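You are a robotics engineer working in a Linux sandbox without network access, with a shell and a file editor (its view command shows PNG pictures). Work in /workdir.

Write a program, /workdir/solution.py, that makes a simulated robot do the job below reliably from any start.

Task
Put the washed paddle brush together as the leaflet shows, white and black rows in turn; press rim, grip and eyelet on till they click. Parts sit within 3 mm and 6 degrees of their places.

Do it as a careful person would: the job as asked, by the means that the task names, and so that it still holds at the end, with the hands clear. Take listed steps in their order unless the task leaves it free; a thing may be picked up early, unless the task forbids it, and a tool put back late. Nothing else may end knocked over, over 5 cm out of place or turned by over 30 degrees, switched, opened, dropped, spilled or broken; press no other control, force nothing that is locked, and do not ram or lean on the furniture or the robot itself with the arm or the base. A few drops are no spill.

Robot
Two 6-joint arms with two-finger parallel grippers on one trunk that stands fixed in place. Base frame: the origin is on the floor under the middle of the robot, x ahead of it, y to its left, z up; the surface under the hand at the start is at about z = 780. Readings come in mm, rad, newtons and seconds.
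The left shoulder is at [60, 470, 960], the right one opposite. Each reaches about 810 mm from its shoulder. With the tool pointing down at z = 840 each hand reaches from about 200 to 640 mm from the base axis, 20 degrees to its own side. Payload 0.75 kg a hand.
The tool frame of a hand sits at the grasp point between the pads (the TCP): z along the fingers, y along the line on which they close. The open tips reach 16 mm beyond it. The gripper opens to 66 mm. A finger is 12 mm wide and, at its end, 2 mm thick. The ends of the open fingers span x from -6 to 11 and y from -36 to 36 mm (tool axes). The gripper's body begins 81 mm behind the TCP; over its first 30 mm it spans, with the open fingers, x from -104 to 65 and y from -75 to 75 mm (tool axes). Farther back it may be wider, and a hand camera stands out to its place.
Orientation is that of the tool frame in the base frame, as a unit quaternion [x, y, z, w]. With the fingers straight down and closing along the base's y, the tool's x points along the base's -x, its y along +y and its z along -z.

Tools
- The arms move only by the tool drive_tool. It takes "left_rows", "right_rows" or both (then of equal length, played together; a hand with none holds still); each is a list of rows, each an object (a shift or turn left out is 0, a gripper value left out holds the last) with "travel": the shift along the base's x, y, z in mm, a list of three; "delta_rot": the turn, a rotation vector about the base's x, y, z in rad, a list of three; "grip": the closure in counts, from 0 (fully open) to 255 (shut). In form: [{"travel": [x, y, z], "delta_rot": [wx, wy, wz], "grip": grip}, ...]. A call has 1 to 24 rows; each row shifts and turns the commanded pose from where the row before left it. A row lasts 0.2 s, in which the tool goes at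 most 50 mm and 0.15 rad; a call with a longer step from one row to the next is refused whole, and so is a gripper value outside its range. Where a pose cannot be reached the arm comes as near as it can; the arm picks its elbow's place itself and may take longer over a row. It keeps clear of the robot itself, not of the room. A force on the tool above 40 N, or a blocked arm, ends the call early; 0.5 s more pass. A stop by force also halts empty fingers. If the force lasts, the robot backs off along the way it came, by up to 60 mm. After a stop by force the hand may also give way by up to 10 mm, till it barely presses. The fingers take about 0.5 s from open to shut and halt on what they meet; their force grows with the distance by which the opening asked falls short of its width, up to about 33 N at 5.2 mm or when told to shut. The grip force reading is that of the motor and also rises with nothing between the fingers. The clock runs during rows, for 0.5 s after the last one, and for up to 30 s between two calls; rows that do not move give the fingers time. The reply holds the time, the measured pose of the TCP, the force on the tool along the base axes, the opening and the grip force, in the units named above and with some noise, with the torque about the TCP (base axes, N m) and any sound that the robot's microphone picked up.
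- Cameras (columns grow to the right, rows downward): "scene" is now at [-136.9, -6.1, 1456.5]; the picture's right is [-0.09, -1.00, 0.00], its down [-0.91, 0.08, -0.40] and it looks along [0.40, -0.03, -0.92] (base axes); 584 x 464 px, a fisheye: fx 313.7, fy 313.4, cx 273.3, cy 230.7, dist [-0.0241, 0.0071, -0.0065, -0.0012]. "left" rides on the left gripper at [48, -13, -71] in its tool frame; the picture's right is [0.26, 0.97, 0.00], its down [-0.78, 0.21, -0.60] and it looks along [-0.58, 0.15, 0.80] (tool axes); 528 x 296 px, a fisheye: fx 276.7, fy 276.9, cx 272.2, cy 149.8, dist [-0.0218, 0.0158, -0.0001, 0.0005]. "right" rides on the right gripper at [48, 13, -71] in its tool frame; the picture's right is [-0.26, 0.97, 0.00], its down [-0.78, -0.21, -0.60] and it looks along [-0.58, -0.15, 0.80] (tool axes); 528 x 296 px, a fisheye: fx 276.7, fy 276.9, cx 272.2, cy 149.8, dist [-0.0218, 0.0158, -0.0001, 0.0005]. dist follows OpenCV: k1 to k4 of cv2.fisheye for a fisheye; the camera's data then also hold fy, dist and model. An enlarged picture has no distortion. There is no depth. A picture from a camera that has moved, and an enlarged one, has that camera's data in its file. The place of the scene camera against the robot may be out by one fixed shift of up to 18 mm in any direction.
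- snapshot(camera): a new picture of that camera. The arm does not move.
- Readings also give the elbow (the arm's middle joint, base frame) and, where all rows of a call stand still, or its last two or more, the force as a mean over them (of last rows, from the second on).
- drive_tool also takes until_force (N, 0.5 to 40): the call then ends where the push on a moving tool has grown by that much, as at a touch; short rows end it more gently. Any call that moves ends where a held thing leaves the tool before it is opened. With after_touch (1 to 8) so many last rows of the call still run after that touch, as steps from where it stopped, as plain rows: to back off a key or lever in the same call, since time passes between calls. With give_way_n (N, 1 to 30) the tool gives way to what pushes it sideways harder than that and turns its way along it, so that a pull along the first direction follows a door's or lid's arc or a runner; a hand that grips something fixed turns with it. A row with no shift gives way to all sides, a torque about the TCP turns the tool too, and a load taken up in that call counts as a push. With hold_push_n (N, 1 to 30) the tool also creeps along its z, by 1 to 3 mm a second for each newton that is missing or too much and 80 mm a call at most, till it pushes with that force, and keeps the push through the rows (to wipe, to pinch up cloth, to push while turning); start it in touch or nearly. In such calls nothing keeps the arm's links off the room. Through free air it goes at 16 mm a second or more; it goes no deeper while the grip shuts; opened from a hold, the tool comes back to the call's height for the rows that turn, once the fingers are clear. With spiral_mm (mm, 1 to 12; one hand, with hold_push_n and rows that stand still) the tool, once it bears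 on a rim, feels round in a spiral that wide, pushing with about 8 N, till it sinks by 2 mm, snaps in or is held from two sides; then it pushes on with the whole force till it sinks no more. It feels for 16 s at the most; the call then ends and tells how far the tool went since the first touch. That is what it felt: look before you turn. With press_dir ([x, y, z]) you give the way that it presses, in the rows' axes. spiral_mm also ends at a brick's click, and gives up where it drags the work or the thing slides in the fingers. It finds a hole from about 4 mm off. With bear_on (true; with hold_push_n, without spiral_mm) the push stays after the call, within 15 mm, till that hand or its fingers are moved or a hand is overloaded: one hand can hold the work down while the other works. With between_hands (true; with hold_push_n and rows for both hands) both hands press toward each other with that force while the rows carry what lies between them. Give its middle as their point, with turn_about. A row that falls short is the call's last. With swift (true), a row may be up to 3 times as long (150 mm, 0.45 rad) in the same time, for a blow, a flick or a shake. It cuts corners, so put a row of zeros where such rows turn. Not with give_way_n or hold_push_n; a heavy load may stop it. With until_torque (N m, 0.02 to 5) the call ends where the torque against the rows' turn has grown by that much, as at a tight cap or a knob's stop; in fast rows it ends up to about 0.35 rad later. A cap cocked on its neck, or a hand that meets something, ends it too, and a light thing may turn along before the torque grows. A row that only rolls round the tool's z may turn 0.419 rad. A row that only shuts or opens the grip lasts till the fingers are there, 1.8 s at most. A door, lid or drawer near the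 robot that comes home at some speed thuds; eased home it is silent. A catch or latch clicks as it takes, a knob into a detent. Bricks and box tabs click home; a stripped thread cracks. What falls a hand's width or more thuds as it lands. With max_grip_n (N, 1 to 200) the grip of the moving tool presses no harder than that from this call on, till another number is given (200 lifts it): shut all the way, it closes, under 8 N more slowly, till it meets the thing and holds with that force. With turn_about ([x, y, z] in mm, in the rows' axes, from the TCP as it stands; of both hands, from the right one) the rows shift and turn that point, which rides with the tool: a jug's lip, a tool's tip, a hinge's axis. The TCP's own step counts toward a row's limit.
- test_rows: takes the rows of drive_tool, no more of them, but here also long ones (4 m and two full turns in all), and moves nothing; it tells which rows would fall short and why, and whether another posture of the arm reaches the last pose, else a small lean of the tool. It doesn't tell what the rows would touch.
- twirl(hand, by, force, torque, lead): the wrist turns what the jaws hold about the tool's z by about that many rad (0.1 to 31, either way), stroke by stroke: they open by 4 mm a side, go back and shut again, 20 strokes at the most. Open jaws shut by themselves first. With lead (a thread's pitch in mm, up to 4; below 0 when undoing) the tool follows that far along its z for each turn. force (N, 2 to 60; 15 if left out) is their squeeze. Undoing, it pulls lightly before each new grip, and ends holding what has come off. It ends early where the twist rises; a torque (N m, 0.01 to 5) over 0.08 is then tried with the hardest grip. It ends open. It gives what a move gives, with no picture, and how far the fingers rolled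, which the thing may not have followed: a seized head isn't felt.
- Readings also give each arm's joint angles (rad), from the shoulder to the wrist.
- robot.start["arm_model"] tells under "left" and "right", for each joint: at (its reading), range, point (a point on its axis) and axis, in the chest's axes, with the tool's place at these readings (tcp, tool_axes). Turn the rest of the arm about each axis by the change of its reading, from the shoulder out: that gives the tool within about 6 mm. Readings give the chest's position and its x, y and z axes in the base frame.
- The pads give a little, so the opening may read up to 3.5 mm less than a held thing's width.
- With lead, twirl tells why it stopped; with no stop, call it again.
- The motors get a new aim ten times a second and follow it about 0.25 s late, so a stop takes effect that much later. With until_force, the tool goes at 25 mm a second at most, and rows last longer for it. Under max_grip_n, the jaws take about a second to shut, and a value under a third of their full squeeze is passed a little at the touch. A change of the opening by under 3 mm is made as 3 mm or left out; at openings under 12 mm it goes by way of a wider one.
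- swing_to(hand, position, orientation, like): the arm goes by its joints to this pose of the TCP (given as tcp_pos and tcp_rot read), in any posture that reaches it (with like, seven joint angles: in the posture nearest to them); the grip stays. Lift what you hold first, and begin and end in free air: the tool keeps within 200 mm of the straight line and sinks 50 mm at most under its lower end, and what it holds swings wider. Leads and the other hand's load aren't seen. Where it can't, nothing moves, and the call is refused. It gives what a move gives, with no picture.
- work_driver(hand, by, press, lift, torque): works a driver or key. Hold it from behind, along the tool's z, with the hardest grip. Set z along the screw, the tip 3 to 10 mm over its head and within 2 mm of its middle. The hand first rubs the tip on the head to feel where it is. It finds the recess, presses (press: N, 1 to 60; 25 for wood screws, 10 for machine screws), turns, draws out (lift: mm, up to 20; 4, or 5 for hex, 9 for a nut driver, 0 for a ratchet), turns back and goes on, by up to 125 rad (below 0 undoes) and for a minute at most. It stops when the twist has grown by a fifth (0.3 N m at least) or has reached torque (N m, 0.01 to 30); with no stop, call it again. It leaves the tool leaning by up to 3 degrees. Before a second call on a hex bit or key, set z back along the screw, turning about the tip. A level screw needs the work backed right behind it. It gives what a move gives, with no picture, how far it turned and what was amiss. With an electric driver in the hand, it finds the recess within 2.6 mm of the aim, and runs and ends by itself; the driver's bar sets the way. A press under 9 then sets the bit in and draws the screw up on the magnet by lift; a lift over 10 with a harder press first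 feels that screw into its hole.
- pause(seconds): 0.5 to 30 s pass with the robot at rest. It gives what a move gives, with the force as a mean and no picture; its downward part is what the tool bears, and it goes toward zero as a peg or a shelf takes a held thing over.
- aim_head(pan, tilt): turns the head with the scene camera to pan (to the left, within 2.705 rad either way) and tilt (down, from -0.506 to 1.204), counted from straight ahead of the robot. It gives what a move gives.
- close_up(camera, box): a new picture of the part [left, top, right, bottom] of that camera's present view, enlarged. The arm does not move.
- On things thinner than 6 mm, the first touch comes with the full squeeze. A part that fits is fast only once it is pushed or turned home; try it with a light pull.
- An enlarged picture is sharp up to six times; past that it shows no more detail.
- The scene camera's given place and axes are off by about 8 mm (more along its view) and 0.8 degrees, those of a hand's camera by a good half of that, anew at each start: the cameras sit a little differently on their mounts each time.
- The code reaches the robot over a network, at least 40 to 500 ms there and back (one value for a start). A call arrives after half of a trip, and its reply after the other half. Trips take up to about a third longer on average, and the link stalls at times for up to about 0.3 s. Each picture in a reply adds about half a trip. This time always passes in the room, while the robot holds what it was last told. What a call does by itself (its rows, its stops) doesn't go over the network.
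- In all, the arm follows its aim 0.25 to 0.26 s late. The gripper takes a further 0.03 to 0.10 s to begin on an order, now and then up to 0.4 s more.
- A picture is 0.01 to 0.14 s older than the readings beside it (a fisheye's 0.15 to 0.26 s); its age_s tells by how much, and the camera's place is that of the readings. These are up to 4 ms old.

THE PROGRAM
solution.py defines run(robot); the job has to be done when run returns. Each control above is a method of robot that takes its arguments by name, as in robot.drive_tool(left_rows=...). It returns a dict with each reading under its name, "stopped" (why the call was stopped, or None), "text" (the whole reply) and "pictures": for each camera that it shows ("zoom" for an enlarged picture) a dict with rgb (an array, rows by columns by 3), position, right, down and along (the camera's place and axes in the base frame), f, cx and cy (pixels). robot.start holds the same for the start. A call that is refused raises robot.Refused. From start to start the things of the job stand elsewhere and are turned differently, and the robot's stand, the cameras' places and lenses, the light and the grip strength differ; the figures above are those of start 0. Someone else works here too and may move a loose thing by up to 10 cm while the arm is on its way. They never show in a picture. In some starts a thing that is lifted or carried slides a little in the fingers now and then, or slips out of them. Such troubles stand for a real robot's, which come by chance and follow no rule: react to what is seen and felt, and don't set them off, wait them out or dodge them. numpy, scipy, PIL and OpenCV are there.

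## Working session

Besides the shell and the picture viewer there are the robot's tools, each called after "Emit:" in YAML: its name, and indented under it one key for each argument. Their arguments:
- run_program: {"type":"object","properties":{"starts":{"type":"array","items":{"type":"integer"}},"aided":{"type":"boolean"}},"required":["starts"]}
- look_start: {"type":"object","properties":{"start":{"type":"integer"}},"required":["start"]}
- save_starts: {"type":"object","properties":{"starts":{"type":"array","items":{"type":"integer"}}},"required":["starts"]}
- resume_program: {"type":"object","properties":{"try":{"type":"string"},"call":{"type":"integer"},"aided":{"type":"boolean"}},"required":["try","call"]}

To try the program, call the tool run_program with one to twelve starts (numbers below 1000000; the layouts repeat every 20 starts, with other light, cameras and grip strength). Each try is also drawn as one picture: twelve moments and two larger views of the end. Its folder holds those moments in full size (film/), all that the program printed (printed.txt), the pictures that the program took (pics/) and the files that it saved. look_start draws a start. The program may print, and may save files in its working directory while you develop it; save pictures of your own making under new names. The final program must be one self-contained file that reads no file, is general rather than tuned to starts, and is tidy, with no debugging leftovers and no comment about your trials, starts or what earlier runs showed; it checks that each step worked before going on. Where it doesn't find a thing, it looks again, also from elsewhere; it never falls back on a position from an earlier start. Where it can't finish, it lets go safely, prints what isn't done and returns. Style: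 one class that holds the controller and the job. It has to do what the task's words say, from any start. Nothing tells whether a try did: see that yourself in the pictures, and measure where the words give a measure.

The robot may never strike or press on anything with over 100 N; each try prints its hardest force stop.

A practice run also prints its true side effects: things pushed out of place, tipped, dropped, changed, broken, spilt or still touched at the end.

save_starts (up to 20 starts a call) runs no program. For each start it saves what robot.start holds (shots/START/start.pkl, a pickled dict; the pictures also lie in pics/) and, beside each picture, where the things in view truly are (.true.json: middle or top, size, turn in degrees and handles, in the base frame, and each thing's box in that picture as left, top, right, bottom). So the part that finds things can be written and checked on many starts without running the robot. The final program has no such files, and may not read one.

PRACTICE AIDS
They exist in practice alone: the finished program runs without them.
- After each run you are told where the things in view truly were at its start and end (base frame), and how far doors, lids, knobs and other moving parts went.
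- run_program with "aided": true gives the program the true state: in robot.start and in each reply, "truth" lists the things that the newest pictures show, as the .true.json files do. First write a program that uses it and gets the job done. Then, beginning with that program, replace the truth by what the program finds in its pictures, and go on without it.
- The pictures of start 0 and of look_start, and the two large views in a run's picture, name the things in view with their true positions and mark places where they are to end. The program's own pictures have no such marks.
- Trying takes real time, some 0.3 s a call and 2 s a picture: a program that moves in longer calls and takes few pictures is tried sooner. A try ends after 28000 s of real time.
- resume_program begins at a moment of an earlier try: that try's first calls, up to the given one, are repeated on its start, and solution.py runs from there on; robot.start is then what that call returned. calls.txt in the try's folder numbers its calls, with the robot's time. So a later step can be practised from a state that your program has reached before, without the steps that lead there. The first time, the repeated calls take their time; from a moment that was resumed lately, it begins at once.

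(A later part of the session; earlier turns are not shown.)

```bash
cd /workdir; cat src/d_arm.py src/e_parts.py
```

```text
# ---------------------------------------------------------------- arm geometry

JOINTS = [0, 1, 3, 4, 5, 6]
STIFFNESS = np.array([270, 270, 270, 55, 55, 55]) * 1e3

# The joints stick and slip, so each is brought to rest from one side after a short run-up (rad).
APPROACH = np.array([1, 1, 1, -1, -1, 1])
RUN_UP = np.array([6, 8, 9, 15, 18, 14]) * 1e-3
SCATTER = np.array([1.5, 2.5, 3.0, 2.2, 2.5, 3.0]) * 1e-3


def make_arm(start, name):
    """An arm's links, its camera, and what is learnt about it while it works."""
    model, chest = start["arm_model"][name], start["chest position"]
    points = np.array(model["point"])[JOINTS] + chest
    upper, mirror = points[2] - points[1], -np.sign(model["axis"][0][2])
    mount = inv(read_pose(start, name)) @ camera_pose(start["pictures"][name])
    return SimpleNamespace(
        name=name, shoulder=points[1], limits=np.array(model["range"])[JOINTS],
        signs=np.array([mirror, 1, 1, mirror, 1, mirror]),
        upper=norm(upper), crank=np.arccos(upper[2] / norm(upper)) - model["at"][1],
        fore=norm(points[4] - points[2]), hand=norm(np.add(model["tcp"], chest) - points[4]),
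        lens=start["pictures"][name], given_mount=mount, mount=mount,
        aim=None, lead=np.zeros(6), bias=np.zeros(6), parked=False,
        calibrated=False, held=None, index=None, in_hand=None, anchor=None, width=None, held_match=None, origin=None)


def read_pose(reply, name):
    return compose(reply[name + "_tcp_pos"], Rotation.from_quat(reply[name + "_tcp_rot"]).as_matrix())


def spin(axis, angle):
    cos, sin, i, j = np.cos(angle), np.sin(angle), (axis + 1) % 3, (axis + 2) % 3
    axes = np.eye(3)
    axes[i, i], axes[i, j], axes[j, i], axes[j, j] = cos, -sin, sin, cos
    return axes


def chain(arm, q):
    """The tool's pose, and a point on each joint's axis with that axis."""
    plane = spin(2, -q[0])
    fore = plane @ spin(1, q[1] + q[2] - np.pi / 2)
    bent = fore @ spin(0, -q[3]) @ spin(1, q[4])
    elbow = arm.shoulder + arm.upper * (plane @ spin(1, q[1] + arm.crank))[:, 2]
    wrist = elbow + arm.fore * fore[:, 0]
    pose = compose(wrist + arm.hand * bent[:, 0], bent @ spin(0, -q[5]) @ spin(1, np.pi / 2))
    return (pose, np.array([arm.shoulder, arm.shoulder, elbow, wrist, wrist, wrist]),
            np.array([[0, 0, -1], plane[:, 1], plane[:, 1], -fore[:, 0], bent[:, 1], -bent[:, 0]]))


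def forward(arm, q):
    return chain(arm, q)[0]


def jacobian(arm, q, point):
    """How a point that rides with the tool shifts and turns with each joint."""
    _, origins, axes = chain(arm, q)
    return np.hstack([np.cross(axes, point - origins), axes]).T


def postures(arm, poses):
    """For any array of poses the elbow-up joint angles, the arm's stretch, and whether it is clear of its limits."""
    tool_x, tool_y, tool_z, place = np.moveaxis(poses[..., :3, :], (-1, -2), (0, 1))
    x, y, z = (place[k] - arm.hand * tool_z[k] - arm.shoulder[k] for k in range(3))
    stretch = np.sqrt(x * x + y * y + z * z)
    span = stretch.clip(170, arm.upper + arm.fore - 5)
    lean, swivel = np.arctan2(np.hypot(x, y), z), np.arctan2(y, x)
    upper = lean - np.arccos((span ** 2 + arm.upper ** 2 - arm.fore ** 2) / (2 * span * arm.upper))
    fore = lean + np.arccos((span ** 2 + arm.fore ** 2 - arm.upper ** 2) / (2 * span * arm.fore))
    cos, sin = np.cos(swivel), np.sin(swivel)

    def along(axis):
        return np.sin(fore) * (cos * axis[0] + sin * axis[1]) + np.cos(fore) * axis[2]

    below = np.cos(fore) * (cos * tool_z[0] + sin * tool_z[1]) - np.sin(fore) * tool_z[2]
    q = np.stack([-swivel, upper - arm.crank, fore - upper + arm.crank,
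                  np.arctan2(sin * tool_z[0] - cos * tool_z[1], below), np.arccos(along(tool_z).clip(-1, 1)),
                  np.arctan2(-along(tool_y), -along(tool_x))], -1)
    free = ((q > arm.limits[:, 0] + 0.03) & (q < arm.limits[:, 1] - 0.03)).all(-1)
    return q, stretch, free & (span == stretch) & (q[..., 4] > 0.2) & (np.abs(q[..., 3]) < 1.5)


def inverse(arm, pose):
    q, _, free = postures(arm, pose)
    return q if free else None


def strain(arm, poses):
    """The cost of working at poses: it grows towards the arm's limits, and is infinite close to them."""
    q, stretch, free = postures(arm, poses)
    margin = np.minimum(q - arm.limits[:, 0], arm.limits[:, 1] - q).min(-1)
    cost = (np.maximum(stretch - 500, 0) / 55) ** 3 * 0.6 + 8 * np.maximum(0.35 - margin, 0)
    return np.where(free & (stretch < 592) & (margin > 0.12), cost, np.inf)


def pose_error(pose, goal):
    """Shift and turn from pose to goal, in the base's axes."""
    return np.r_[goal[:3, 3] - pose[:3, 3], rotvec(goal[:3, :3] @ pose[:3, :3].T)]


def command(arm, q, heading):
    """What to ask of the joints so that they get to q against their friction, or stay there for heading 0."""
    origins = chain(arm, q)[1]
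    load = np.hypot(*(origins[3] - origins[0])[:2]) / 400
    sag = np.array([0, -1.5 - 14.5 * load, -6.5, 0, -1, 0])
    friction = np.array([3.5, 4.5 + 9.2 * load, 7, 4, 5, 3.5])
    return q + (sag + heading * friction) * 1e-3


def straight_path(arm, start, end, stride):
    """Joint angles that take the tool along a straight line, the wrist rolling the way that it can."""
    first, last = forward(arm, start), forward(arm, end)
    roll = start[5] - end[5]
    swing = rotvec(last[:3, :3] @ spin(2, -roll) @ first[:3, :3].T)
    shift = last[:3, 3] - first[:3, 3]
    count = int(np.ceil(max(norm(shift) / stride, norm(swing + roll * first[:3, 2]) / 0.135, 1e-6)))
    steps = np.r_[0.5, np.ones(count - 1), 0.5] if count > 1 else np.ones(1)
    shares = np.cumsum(steps) / steps.sum()
    path = [inverse(arm, compose(first[:3, 3] + share * shift,
                                 turn(share * swing) @ first[:3, :3] @ spin(2, share * roll))) for share in shares]
    return start + shares[:, None] * (end - start) if any(q is None for q in path) else np.array(path)


def joint_step(slopes, error):
    """The step of those joints that are likeliest to make an error small, given in units of its tolerance."""
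    options = []
    for pattern in range(1, 64):
        used = (pattern >> np.arange(6)) & 1
        part = slopes * used
        step = np.linalg.solve(part.T @ part + 200 * np.eye(6), part.T @ error)
        options.append((norm(error - part @ step) ** 2 + 0.5 * norm(part * SCATTER) ** 2, step, used > 0))
    return min(options, key=lambda option: option[0])[1:]


def tool_at(arm, q, place, bias):
    """The tool's pose from the readings of the joints and of its place, which is the finer one."""
    pose = forward(arm, q + bias)
    pose[:3, 3] += place - forward(arm, q)[:3, 3]
    return pose


def fit_arm(arm, mount, sightings, guess):
    """The joints' bias and the camera's mount by which sightings of one level thing agree, and that thing's pose.

    A sighting holds the readings of the joints and of the tool's place, and the thing's pose in the camera's axes.
    """
    spread = np.array([0.006, 0.008, 0.008, 0.06, 0.05, 0.06, 0.3, 0.3, 0.8, 0.01, 0.01, 0.01,
                       100, 100, 1, 0.003, 0.003, 1])

    def unpack(values):
        bias, camera, thing = np.split(values * spread, 3)
        return bias, nudge(frame(*TIP), camera) @ frame(*-TIP) @ mount, nudge(guess, thing)

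    def misfits(values):
        bias, camera, thing = unpack(values)
        return np.array([offset(thing, tool_at(arm, q, place, bias) @ camera @ pose) for q, place, pose in sightings]
                        ) / [0.5, 0.5, 0.6, 0.006, 0.006, 0.003]

    values, weights = np.zeros(18), 1
    for width in (12, 6, 4, 4):
        values = least_squares(lambda x: np.r_[(misfits(x) * weights).ravel(), x], values, ftol=1e-3).x
        errors = norm(misfits(values), axis=1, keepdims=True)
        weights = 1 / (1 + (errors / max(width, np.median(errors))) ** 2)
    return *unpack(values), errors


# ---------------------------------------------------------------- how the parts are held and where they go

DOWN = frame(pitch=180)
ENDS, ALL_ROUND = (0, 180), range(0, 360, 30)
LEANS = range(-45, 46, 10)
MOVE_COST = 3.0
CLICK_TRAVEL = 1.3

# The underside of the gripper's body: its rail, the bracket behind it and the camera in front.
HAND = np.vstack([grid((-28, 28), range(-75, 76, 25), -81), grid(range(-104, -30, 19), (-28, 0, 28), -81),
                  grid((40, 64), (-24, 0, 24), -63)])


def tool_pose(yaw, back, height, lean, lift=4.0):
    """The tool with its tips at a height over the origin, set back towards its camera, and leaning away from it.

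    Leaning tips are raised by up to lift; with no lift given, their lowest corners are what is placed.
    """
    point, lift = (TIP - [5 * np.sign(lean), 0, 0], 0) if lift is None else (TIP, lift * abs(np.sin(np.radians(lean))))
    return frame(yaw=yaw) @ frame(-back, 0, height + lift) @ DOWN @ frame(pitch=lean) @ frame(*-point)


def grasp_rows(places, yaws, height, ideal_lean=5, lift=4.0, rest=np.eye(4)):
    """Tool poses in the frame of a part that lies in a rest, with their widths and costs.

    A place is x, set-back, width and cost.
    """
    return [(inv(rest) @ frame(x) @ tool_pose(yaw, back, height, lean, lift), width,
             cost + ((lean - ideal_lean) / (30 if lean > ideal_lean else 22)) ** 2)
            for x, back, width, cost in places for yaw in yaws for lean in LEANS]


def make_table(rows):
    poses, widths, costs = map(np.array, zip(*rows))
    return SimpleNamespace(poses=poses, widths=widths, costs=costs)


def make_thing(name, shape, grasps=None, home=None, yaws=ENDS, depth=0.0, presses=None, slack=1.0):
    """A thing on the table. It goes home in the brush's frame at any of the yaws, entering depth above that."""
    return SimpleNamespace(
        name=name, shape=shape, grasps=grasps and make_table(grasps), presses=presses and make_table(presses),
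        seats=None if home is None else np.array([home @ frame(yaw=yaw) for yaw in yaws]), depth=depth, slack=slack,
        pose=None, level=None, host=None, seat=None, seen_by=None, absent=[], shunned=np.zeros(len(grasps or ())))


def make_body():
    places = [(-72, 0, 23, 0), (-25, 0, 58, 1), (30, 0, 58, 3), (-120, 0, 27, 3), (-155, 0, 27, 5)]
    return make_thing("body", body_shape(), grasp_rows(places, ENDS, 2))


def make_row(slot):
    shape, by_pins = row_shape(slot % 2 == 0), [(0, 0, 34, 0)]
    grasps = grasp_rows(by_pins, (90, -90), 12.5, 12) + grasp_rows(by_pins, (90, -90), 0.5, 0, None, shape.rests[1])
    return make_thing(f"row {slot + 1}", shape, grasps, frame(SLOTS[slot], 0, 7.5, 90), depth=6.5, slack=1.6)


def make_parts():
    """The parts in the leaflet's order."""
    cushion = make_thing("cushion", cushion_shape(), grasp_rows([(0, 15, 50, 0), (0, 35, 50, 2)], ENDS, 4.5),
                         frame(z=4), depth=3)
    rim = make_thing("rim", rim_shape(), grasp_rows([(0, 10, 58, 0), (0, 30, 58, 2)], ENDS, 3), frame(z=7), depth=7,
                     presses=grasp_rows([(0, 0, 45, 0), (0, 18, 45, 3)], ENDS, 10, 0, None))
    grip = make_thing("grip", grip_shape(), grasp_rows([(0, 0, 15, 0), (0, 20, 15, 1.5)], ENDS, 5.5),
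                      frame(GROOVE_X, 0, 6.7), depth=4.3,
                      presses=grasp_rows([(0, 0, 0, 0), (0, 12, 0, 3)], ALL_ROUND, 11.7, 0, None))
    shape = eyelet_shape()
    grasps = (grasp_rows([(0, 0, 17.5, 0)], ALL_ROUND, 10.3, 10, 1)
              + grasp_rows([(5, 0, 17.5, 0)], ENDS, 6, 0, 1, shape.rests[1]))
    eyelet = make_thing("eyelet", shape, grasps, frame(HOLE_X, 0, 1), ALL_ROUND, depth=10,
                        presses=grasp_rows([(0, 0, 10, 0)], ALL_ROUND, 15.5, 0, None))
    return [cushion, *map(make_row, (0, 2, 4, 6, 1, 3, 5)), rim, grip, eyelet]


def opening_for(width):
    return np.minimum(width + np.where(width < 30, 16, 13), 66)


def corners_of(thing):
    return apply(thing.pose, thing.shape.corners)


def middle_of(thing):
    return corners_of(thing).mean(0)


def radius_of(thing):
    return norm(thing.shape.corners[:, :2] - thing.shape.corners[:, :2].mean(0), axis=1).max()


def footprint(thing):
    """A thing's outline in the cells of the table's map."""
    return cv2.convexHull((corners_of(thing)[:, 1::-1] - AREA[::-1]).astype(np.int32))


def distance_to(thing, points):
    """How far points are from a thing, up to 10 mm."""
    local, distance = apply(inv(thing.pose), points), np.full(points.shape[:-1], 10.0)
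    near = ((local > thing.shape.corners.min(0) - 10) & (local < thing.shape.corners.max(0) + [10, 10, 30])).all(-1)
    solids = thing.shape.solids
    distance[near] = (solids[..., :3] @ local[near].T + solids[..., 3:]).max(1).min(0).clip(max=10)
    return distance


def standing_out(part, seat):
    """How far the highest corner of a part's foot is above a seat."""
    return apply(inv(seat) @ part.pose, part.shape.corners[::2] * [0.9, 0.9, 1])[:, 2].max()


def overlaps(thing, other):
    """Whether a thing lies on another, or against it."""
    points = apply(thing.pose, thing.shape.edges[:, :3])
    points[:, 2] = other.pose[2, 3] + 3
    return distance_to(other, points).min() < 2.5


def ferried(costs, there):
    """Costs by arm and grasp if a thing may be set down and taken anew, given those of holding it at each spot."""
    by_spot = (costs[:, None] + there).min((0, 2)) + MOVE_COST
    return np.minimum(costs, (by_spot[:, None] + there).min(1, initial=np.inf)), by_spot


def crowding(poses, widths, obstacles, floor):
    """The cost of having the hand at poses, shut to widths and opened from them, among obstacles on a floor."""
    def placed(points):
        return points @ poses[:, :3, :3].transpose(0, 2, 1) + poses[:, None, :3, 3]

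    up, across, outer, side, wide = (values.ravel() for values in np.meshgrid(
        [0, 4, 9, 15, 24, 36], np.linspace(0, 1, 5), [0, 1], [-1, 1], [False, True]))
    gaps = np.where(wide, opening_for(widths)[:, None], widths[:, None])
    fingers = placed(np.stack(np.broadcast_arrays(
        across * (9.9 + 0.548 * up) - 1 - 0.37 * up,
        side * (gaps / 2 + 0.098 * up + outer * (1.7 + 0.351 * up)), 16 - up), -1))
    hand = placed(HAND)
    room = np.minimum(fingers[..., 2].min(1) - floor + 2, hand[..., 2].min(1) - floor - 8)
    for thing in obstacles:
        room = np.minimum(room, np.minimum(distance_to(thing, fingers).min(1), 2 * distance_to(thing, hand).min(1) - 12))
    heights = hand[..., 2] - floor
    overhang = (hand[..., 0] - 0.7 * heights).max(1) - poses[:, 0, 3]
    cost = 6 * np.exp(-room.clip(min=-3) / 1.5) + 0.05 * (48 - heights.min(1)).clip(min=0)
    return np.where(room > -3, cost + 0.02 * (overhang - 30).clip(min=0), np.inf)
```

```bash
cd /workdir; cat src/f_ctl.py
```

```text
# ---------------------------------------------------------------- the controller and the job

CRUISE = 78.0

# Tolerances of a move and spreads of a look: three shifts in mm and three turns in rad.
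FINE = np.array([0.22, 0.22, 1.6, 0.018, 0.018, 0.0055])
MEDIUM = np.array([0.7, 0.7, 0.7, 0.025, 0.025, 0.015])
ROUGH = np.array([3.0, 3.0, 6.0, 0.09, 0.09, 0.07])
FLAT = np.array([3.0, 3.0, 1.2, 0.004, 0.004, 0.07])
LOOSE = np.array([2.4, 2.4, 0.8, 0.004, 0.004, 0.02])
NEAR = np.array([1.2, 1.2, 0.5, 0.003, 0.003, 0.01])
TIGHT = np.array([0.5, 0.5, 0.3, 0.002, 0.002, 0.004])

# Spreads in the tool's axes: the pads leave a part free only in their own plane.
IN_HAND = np.array([1.0, 0.25, 0.8, 0.01, 0.025, 0.012])
SLID = np.array([4.0, 0.4, 4.0, 0.03, 0.15, 0.04])


class Trouble(Exception):
    """A step did not work. If a thing was missed, the trouble names it."""

    def __init__(self, message, missing=None):
        super().__init__(message)
        self.missing = missing


class BrushAssembler:
    def __init__(self, robot):
        self.robot, self.reply = robot, robot.start
        self.arms = [make_arm(robot.start, name) for name in ("left", "right")]
        self.body, self.rack, self.parts = make_body(), make_thing("rack", rack_shape()), make_parts()
        self.clicks = 0
        self.resting = False
        self.scene_shift = np.zeros(3)
        self.bare = None

    @property
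    def things(self):
        """All that lies about: the parts that are fitted have become one with the body."""
        return [thing for thing in (self.body, self.rack, *self.parts) if thing.pose is not None]

    def move_thing(self, thing, pose):
        thing.pose = pose
        for other in self.things:
            if other.host is thing:
                other.pose = pose @ other.seat

    def neighbours(self, thing, margin):
        return [other for other in self.things if other is not thing and
                norm(middle_of(other) - middle_of(thing)) < radius_of(other) + radius_of(thing) + margin]

    # ------------------------------------------------------------ readings and moves

    def call(self, control, **arguments):
        """Uses a control, keeping its readings and counting the clicks that it hears."""
        reply = getattr(self.robot, control)(**arguments)
        if "left_tcp_pos" in reply:
            self.reply, self.resting = reply, control == "pause"
        heard = [line for line in reply["text"].splitlines() if line.startswith("heard")]
        self.clicks += any("snap" in line or "click" in line for line in heard)
        return reply

    def rest(self):
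        """The joints creep on for a moment after a move, and a picture is older than its readings."""
        if not self.resting:
            self.call("pause", seconds=0.6)

    def joints(self, arm):
        return np.array(self.reply[arm.name + "_joint angles"])[JOINTS] * arm.signs

    def gap(self, arm):
        return self.reply[arm.name + "_finger_gap"]

    def pose(self, arm):
        return tool_at(arm, self.joints(arm), self.reply[arm.name + "_tcp_pos"], arm.bias)

    def set_aim(self, arm, aim):
        """Commands these joint angles exactly."""
        pose = forward(arm, aim)
        self.call("swing_to", hand=arm.name, position=pose[:3, 3].tolist(),
                  orientation=Rotation.from_matrix(pose[:3, :3]).as_quat().tolist(),
                  like=np.insert(aim * arm.signs, 2, 0).tolist())
        arm.aim = self.joints(arm) if self.reply["stopped"] else aim

    def drive(self, arm, aims, gap=None):
        """Plays a series of commanded joint angles. False if the call was stopped."""
        rows, last = [], forward(arm, arm.aim)
        shut = {} if gap is None else {"grip": int(np.clip(round(255 - gap * 3.86), 0, 255))}
        for aim in aims:
            pose = forward(arm, aim)
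            step = pose_error(last, pose)
            count = int(max(norm(step[:3]) / 49, norm(step[3:]) / 0.148)) + 1
            rows += [{"travel": (step[:3] / count).tolist(), "delta_rot": (step[3:] / count).tolist(), **shut}] * count
            last = pose
        for first in range(0, len(rows), 24):
            self.call("drive_tool", **{arm.name + "_rows": rows[first:first + 24]})
            if self.reply["stopped"]:
                arm.aim = self.joints(arm)
                return False
        arm.aim = aims[-1]
        return True

    def path_aims(self, arm, goals, stride):
        """The commands for straight moves, and the joint angles at their end."""
        q, aims = self.joints(arm), []
        for goal in goals:
            for point in straight_path(arm, q, goal, stride):
                heading = np.clip((point - q) / 0.001, -1, 1)
                if not aims:
                    aims.append(command(arm, q, 0.8 * heading))
                aims.append(command(arm, point, heading))
                q = point
        return aims

    def solve(self, arm, pose):
        q = inverse(arm, pose)
        if q is None:
            raise Trouble("a pose is out of reach")
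        return q - arm.bias

    def travel(self, arm, *poses, stride=42, gap=None):
        """Straight moves through free air."""
        if not self.drive(arm, self.path_aims(arm, [self.solve(arm, pose) for pose in poses], stride), gap):
            raise Trouble("a move was stopped: " + self.reply["stopped"])

    def come_to_rest(self, arm, goal, used):
        """Backs the used joints off and runs them up to the goal, while the others stay."""
        still = command(arm, self.joints(arm), 0)
        self.set_aim(arm, np.where(used, command(arm, goal - APPROACH * RUN_UP, -APPROACH), still))
        self.set_aim(arm, np.where(used, command(arm, goal, APPROACH) + arm.lead, still))
        self.rest()
        arm.lead = np.clip(arm.lead + 0.25 * used * (goal - self.joints(arm)), -0.008, 0.008)

    def arrive(self, arm, pose):
        """Comes down onto a pose with all joints."""
        goal = self.solve(arm, pose)
        if not self.drive(arm, self.path_aims(arm, [goal - APPROACH * RUN_UP], 10)):
            raise Trouble("a move was stopped: " + self.reply["stopped"])
        self.set_aim(arm, command(arm, goal, APPROACH) + arm.lead)

    def settle(self, arm, goal, point, tolerance, hover=0.0, tries=16):
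        """Brings a point of the tool onto its place in the goal, or so far above that the shoulder alone drops it there."""
        self.rest()
        for attempt in range(tries + 1):
            q, pose = self.joints(arm), self.pose(arm) @ frame(*point)
            slopes, error = jacobian(arm, q + arm.bias, pose[:3, 3]), pose_error(pose, goal @ frame(*point))
            if hover:
                slant = slopes[:, 1] / slopes[2, 1] * (np.arange(6) != 2)
                slopes, error = slopes - np.outer(slant, slopes[2]), error - slant * error[2]
                error[2] += hover
            error, slopes = error / tolerance, slopes / tolerance[:, None]
            if norm(error) < 1.3 + 0.07 * attempt or attempt == tries:
                return attempt
            step, used = joint_step(slopes, error)
            self.come_to_rest(arm, q + step, used)

    def sink(self, arm, height, point):
        """Lowers a point of the tool to a height by the shoulder alone, which only presses lightly if it is blocked."""
        q, place = self.joints(arm), apply(self.pose(arm), point)
        shoulder, elbow = np.eye(6)[1:3]
        step = shoulder * (height - place[2]) / jacobian(arm, q + arm.bias, place)[2, 1]
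        self.drive(arm, [command(arm, q + step * share, shoulder + brace * elbow) + shoulder * arm.lead
                         for share, brace in ((0.2, 0), (0.4, 0), (0.6, 0), (0.8, 0.4), (1, 0.7), (1, 0.7))])

    def press(self, arm, force, point):
        """Pushes straight down at a point of the tool, with the joints wound up in proportion."""
        q = self.joints(arm)
        slopes = jacobian(arm, q + arm.bias, apply(self.pose(arm), point))
        wind = -force * slopes[2] / STIFFNESS
        return self.drive(arm, [command(arm, q + wind * share, np.clip(wind / 0.01, -1, 1))
                                for share in (0.2, 0.4, 0.6, 0.8, 1, 1)])

    def relax(self, arm):
        self.drive(arm, [command(arm, self.joints(arm), 0)] * 2)

    def set_gap(self, arm, gap):
        self.drive(arm, [command(arm, self.joints(arm), 0)], gap)

    def within_reach(self, arm, pose, height):
        """The pose raised to a height, and drawn towards the shoulder as far as the arm needs it."""
        pose = raised(pose, max(height - pose[2, 3], 0))
        inwards = frame(*unit((arm.shoulder - pose[:3, 3]) * [1, 1, 0]) * 5)
        for _ in range(12):
            if inverse(arm, pose) is not None:
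                break
            pose = inwards @ pose
        return pose

    def rise(self, arm, height):
        """Straight up, slowly at first."""
        start = self.pose(arm)
        self.travel(arm, self.within_reach(arm, start, start[2, 3] + min(height, 12)), stride=4)
        if height > 12:
            self.travel(arm, self.within_reach(arm, start, start[2, 3] + height), stride=15)

    def go_to(self, arm, pose, gap=None):
        """To a pose by way of the cruising height, once the other arm is out of the way."""
        for other in self.arms:
            if other is not arm:
                self.park(other)
        self.cruise(arm, pose, gap)

    def cruise(self, arm, pose, gap=None):
        start, height = self.pose(arm), TABLE + CRUISE
        up = [self.within_reach(arm, start, height)] if start[2, 3] < height - 10 else []
        over = [self.within_reach(arm, pose, height)] if pose[2, 3] < height - 10 else []
        arm.parked = False
        self.travel(arm, *up, *over, pose, stride=30 if arm.held else 42, gap=gap)

    def park(self, arm):
        if not arm.parked:
            pose = frame(280, np.copysign(450, arm.shoulder[1]), TABLE + 220) @ DOWN
            if arm.aim is not None:
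                self.cruise(arm, pose)
            self.set_aim(arm, inverse(arm, pose))
            arm.parked = True

    # ------------------------------------------------------------ seeing with the hands

    def close_up(self, camera, lens, points):
        """An enlarged picture round points given in the camera's axes."""
        limit = np.array(lens["rgb"].shape[1::-1])
        where = fisheye_pixels(lens, points).clip(0, limit)
        low, high = np.maximum(where.min(0) - 10, 0), np.minimum(where.max(0) + 10, limit)
        reply = self.call("close_up", camera=camera, box=[int(value) for value in (*low, *high)])
        return make_view(reply["pictures"]["zoom"])

    def find_fingers(self, arm):
        """Finds where the camera truly sits from its picture of the open fingers."""
        self.rest()
        fingers, prior = finger_shape(self.gap(arm)), inv(arm.given_mount)
        view = self.close_up(arm.name, arm.lens, apply(prior, fingers.edges[:, :3] * [1.5, 1.2, 1.3]))
        spread = np.array([5, 5, 5, 0.008, 0.008, 0.008])
        fit = max((fit_edges(view, fingers, prior, prior, spread, [], 5.0) for _ in range(3)),
                  key=lambda fit: fit.match)
        arm.mount = inv(fit.pose)
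        return fit.match > 0.7

    def shoot(self, arm, thing, margin, within=np.inf):
        """A close-up of a thing, or of what of it lies within a distance of the tool."""
        self.rest()
        tool = self.pose(arm)
        if arm.held:
            arm.held.pose = tool @ arm.in_hand
        points = apply(thing.pose, thing.shape.edges[::2, :3])
        distance = norm(points - tool[:3, 3], axis=1)
        points = np.vstack([points[distance < max(within, distance.min() + 30)] + shift
                            for shift in grid((-margin, margin), (-margin, margin), 0)])
        if arm.held and within < np.inf:
            points = np.vstack([points, corners_of(arm.held)])
        camera = tool @ arm.mount
        points = apply(inv(camera), points)
        seen = in_picture(arm.lens, points, -15)
        view = self.close_up(arm.name, arm.lens, points[seen] if seen.any() else points)
        view.pose = camera
        return view

    def screens(self, arm, view, thing):
        """What may hide a thing from a hand's camera, as solids in the camera's axes."""
        solids = [moved(inv(arm.mount), finger_shape(self.gap(arm)).solids, 0.6)]
        if thing is not arm.held:
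            solids += [moved(inv(view.pose) @ other.pose, other.shape.solids, 0.4) for other in self.neighbours(thing, 40)
                       if other is arm.held or (other.host or other).seen_by is arm and other is not thing.host]
        return np.vstack(solids)

    def fit(self, arm, view, thing, spread, prior=None):
        """Fits a thing in a hand's picture near where it is thought to be."""
        shape, prior = thing.shape, thing.pose if prior is None else prior
        if thing is arm.held and shape.colour == "red":
            shape = squashed(shape, (self.gap(arm) + 0.4) / (2 * shape.corners[:, 1].max()))
        fit = locate(view, shape, inv(view.pose) @ prior, spread, self.screens(arm, view, thing))
        fit.pose = view.pose @ fit.pose
        return fit

    def refit(self, arm, thing, spread):
        """Takes a picture, checks what the hand holds in it, and fits a thing that has been sighted."""
        view = self.shoot(arm, thing, spread[0] + 3, 180)
        if arm.held:
            self.check_held(arm, view)
        if thing.level is None:
            return view, self.fit(arm, view, thing, spread * [1, 1, 1.5, 3, 3, 1])
        firmness = 0.6 if arm.held else 1
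        fit = self.fit(arm, view, thing, spread * [1, 1, *[firmness] * 3, 1], levelled(thing.pose, thing.level))
        if fit.match > 0.66:
            thing.level += (0.2 if arm.held else 1) * min(fit.share, 0.6) * (fit.pose[2, 3] - thing.level)
        return view, fit

    def look(self, arm, thing, spread):
        """Corrects the pose of a thing that has been sighted."""
        view, fit = self.refit(arm, thing, spread)
        if fit.share > 0.07:
            if fit.match < 0.42:
                thing.seen_by = None
                raise Trouble(f"the {thing.name} is not where it was")
            self.move_thing(thing, fit.pose)
        return view

    def approach(self, arm, thing, goal, height, gap=None):
        """Goes to a height over a pose in a thing's frame, and makes sure that the thing is still there."""
        self.go_to(arm, self.within_reach(arm, thing.pose @ goal, (thing.pose @ goal)[2, 3] + height), gap)
        fit = self.refit(arm, thing, LOOSE)[1]
        if fit.share > 0.07 and (fit.match < 0.62 or norm(fit.pose[:3, 3] - thing.pose[:3, 3]) > 6):
            before = thing.pose
            self.sight(arm, thing, thing.pose @ goal)
            if norm(thing.pose[:3, 3] - before[:3, 3]) > 15:
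                raise Trouble(f"the {thing.name} has moved")
            self.go_to(arm, self.within_reach(arm, thing.pose @ goal, (thing.pose @ goal)[2, 3] + height), gap)
        elif fit.share > 0.07:
            self.move_thing(thing, fit.pose)

    def holding(self, arm):
        return arm.held is not None and self.gap(arm) > arm.width - 5

    def check_held(self, arm, view=None):
        """Measures how the part sits between the fingers, in case it has slid."""
        part = arm.held
        self.rest()
        if not self.holding(arm):
            raise Trouble(f"the {part.name} has left the fingers")

        def fit(spread, in_hand):
            return self.fit(arm, view, part, np.sqrt(spread.reshape(2, 3) ** 2 @ in_hand[:3, :3] ** 2).ravel(),
                            self.pose(arm) @ in_hand)

        best = view and fit(IN_HAND, arm.anchor)
        if not best or best.match < arm.held_match - 0.1 or best.share < 0.15:
            view = self.shoot(arm, part, 8)
            best, slid = fit(IN_HAND, arm.anchor), fit(SLID, arm.in_hand)
            if slid.match > best.match + 0.06 or arm.held_match is None:
                best = slid if slid.match > best.match + 0.06 else best
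                arm.anchor = inv(self.pose(arm)) @ best.pose
            arm.held_match = best.match
        if best.match < 0.35:
            raise Trouble(f"the {part.name} sits askew in the fingers")
        part.pose, arm.in_hand = best.pose, inv(self.pose(arm)) @ best.pose

    def vantage(self, arm, thing, tool, height, reach):
        """A pose near the tool's next one from which the camera sees most of a thing and of the ground round it."""
        points = apply(thing.pose, thing.shape.edges[:, :3])[::len(thing.shape.edges) // 60]
        points += np.c_[RANDOM.uniform(-reach, reach, (len(points), 2)) * 0.6, np.zeros(len(points))]
        solids = finger_shape(self.gap(arm) if arm.held else 66).solids
        attitudes = [(0, tool[:3, :3])]
        if arm.held:
            solids = np.vstack([solids, moved(arm.in_hand, arm.held.shape.solids)])
        else:
            attitudes += [(0.1, tool_pose(yaw_of(tool) + 180, 0, 0, lean)[:3, :3]) for lean in (5, 25)]
        options = []
        for (cost, attitude), yaw, x, y, z in product(attitudes, range(-135, 181, 45), (-30, 10, 50, 110),
                                                      (0, -65, 65), (0, 40)):
            axes = spin(2, np.radians(yaw)) @ attitude
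            tips = apply(frame(*middle_of(thing)[:2], TABLE + height, yaw_of(axes)), (x, y, z))
            options.append((cost + abs(yaw) / 200 + abs(y) / 200 + (z + abs(x - 10)) / 120, compose(tips - axes @ TIP, axes)))
        costs, poses = map(np.array, zip(*options))
        costs = costs + 0.3 * strain(arm, poses) + 0.01 * (poses[:, 0, 3] - points[:, 0].max()).clip(min=0)
        best = np.inf, None
        for index in np.argsort(costs):
            if costs[index] >= best[0]:
                break
            local = apply(inv(poses[index]), points)
            seen = in_picture(arm.lens, apply(inv(arm.mount), local), 5) & ~hidden(local, arm.mount[:3, 3], solids)
            best = min(best, (costs[index] + 8 * (1 - seen.mean()), index))
        if best[1] is None:
            raise Trouble(f"the {thing.name} is too far to be looked at", thing)
        return poses[best[1]]

    def search(self, arm, view, thing, reach):
        """The best fit of a thing that lies in any way within reach of where it is thought to be; flat if it can."""
        screens, fits = self.screens(arm, view, thing), []
        found = {level: candidates(view, thing.shape, np.r_[middle_of(thing)[:2], TABLE + level], reach, screens)
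                 for level in (0, 8, -13, -27)}
        for _, pose in sorted(sum(found.values(), []), key=lambda option: -option[0])[:3]:
            fits.append((0, self.fit(arm, view, thing, ROUGH, like(thing.shape, pose, thing.pose))))
        bonus = 0.2 if thing in (self.body, self.rack) else 0.04
        for _, pose in found[0][:2] if arm.calibrated else ():
            fits.append((bonus, self.fit(arm, view, thing, FLAT, like(thing.shape, pose, thing.pose))))
        return max(fits, key=lambda option: (option[0] + option[1].match) * min(option[1].share / 0.2, 1))[1]

    def sight(self, arm, thing, tool):
        """Goes and finds a thing with the hand's camera; if it is not there, looks for it from higher up."""
        for height, reach in ((62, 40), (170, 130), (62, 25)):
            self.go_to(arm, self.vantage(arm, thing, tool, height, reach), None if arm.held else 66)
            view = self.shoot(arm, thing, reach)
            fit = self.search(arm, view, thing, reach)
            if fit.match > 0.55 and fit.share > 0.15:
                self.adopt(arm, view, thing, fit.pose)
                if reach < 100:
                    return
            elif reach != 40:
                break
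        raise Trouble(f"the {thing.name} was not found", thing)

    def adopt(self, arm, view, thing, pose):
        """Takes over a sighting, with what it tells about the things close by."""
        others = [other for other in self.neighbours(thing, 15) if other is not arm.held and not other.host]
        shift = apply(pose, thing.shape.corners).mean(0) - middle_of(thing)
        self.place(arm, thing, pose)
        for other in [] if arm.held else others:
            if other.seen_by is not arm:
                prior = frame(*shift[:2]) @ other.pose if norm(shift) < 20 else other.pose
                flat = other in (self.body, self.rack) and arm.calibrated
                fit = self.fit(arm, view, other, (FLAT if flat else ROUGH) * [2, 2, 1, 1, 1, 1], prior)
                if fit.match > 0.6 and fit.share > 0.25:
                    self.move_thing(other, fit.pose)
                    other.seen_by = None

    def place(self, arm, thing, pose):
        self.move_thing(thing, pose)
        thing.seen_by, thing.level = arm, pose[2, 3] if tilt_of(pose) < 1.2 else None

    def calibrate(self, arm):
        """Learns the bias of an arm's joints by looking at one level thing from all sides."""
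        circle = np.array([tool_pose(yaw, 15, 58, lean) for lean in (-15, 5, 25) for yaw in range(0, 360, 15)])
        options = [self.rack, self.body] + [part for part in self.parts if part.name == "rim"]
        thing = max(options, key=lambda thing: (strain(arm, frame(*middle_of(thing)[:2], TABLE) @ circle) < 3).mean()
                    - 0.2 * (thing is self.body))
        surveyed = middle_of(thing)
        self.sight(arm, thing, frame(*surveyed) @ tool_pose(0, 0, 0, 10))
        poses = frame(*middle_of(thing)[:2], TABLE) @ circle
        costs, rolls, leans = strain(arm, poses), postures(arm, poses)[0][:, 5], np.repeat([-1, 0, 1], 24)
        mount, sightings, guess = arm.mount, [], levelled(thing.pose, TABLE + 8 * (thing.name == "rim"))
        for count, roll in enumerate(np.linspace(-2.4, 2.4, 8) * (np.sign(self.joints(arm)[5]) or 1)):
            self.go_to(arm, poses[np.argmin(0.3 * costs + 2 * np.abs(rolls + roll) + leans * (-1) ** count)])
            view = self.shoot(arm, thing, 15)
            fit = self.fit(arm, view, thing, ROUGH * (2 if len(sightings) < 2 else 0.7))
            if fit.match > 0.66:
                sightings.append((self.joints(arm), self.reply[arm.name + "_tcp_pos"], inv(view.pose) @ fit.pose))
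                arm.bias, arm.mount, pose, errors = fit_arm(arm, mount, sightings, guess)
                self.place(arm, thing, pose)
        if len(sightings) < 5 or np.sum(errors < 5) < 5:
            arm.bias, arm.mount, thing.seen_by = np.zeros(6), mount, None
            return False
        arm.calibrated, shift = True, (middle_of(thing) - surveyed) * [1, 1, 0]
        if norm(shift) < 45:
            self.scene_shift = self.scene_shift + shift
            for other in self.things:
                if other.seen_by is None and not other.host:
                    self.move_thing(other, frame(*shift) @ other.pose)
        return True
```

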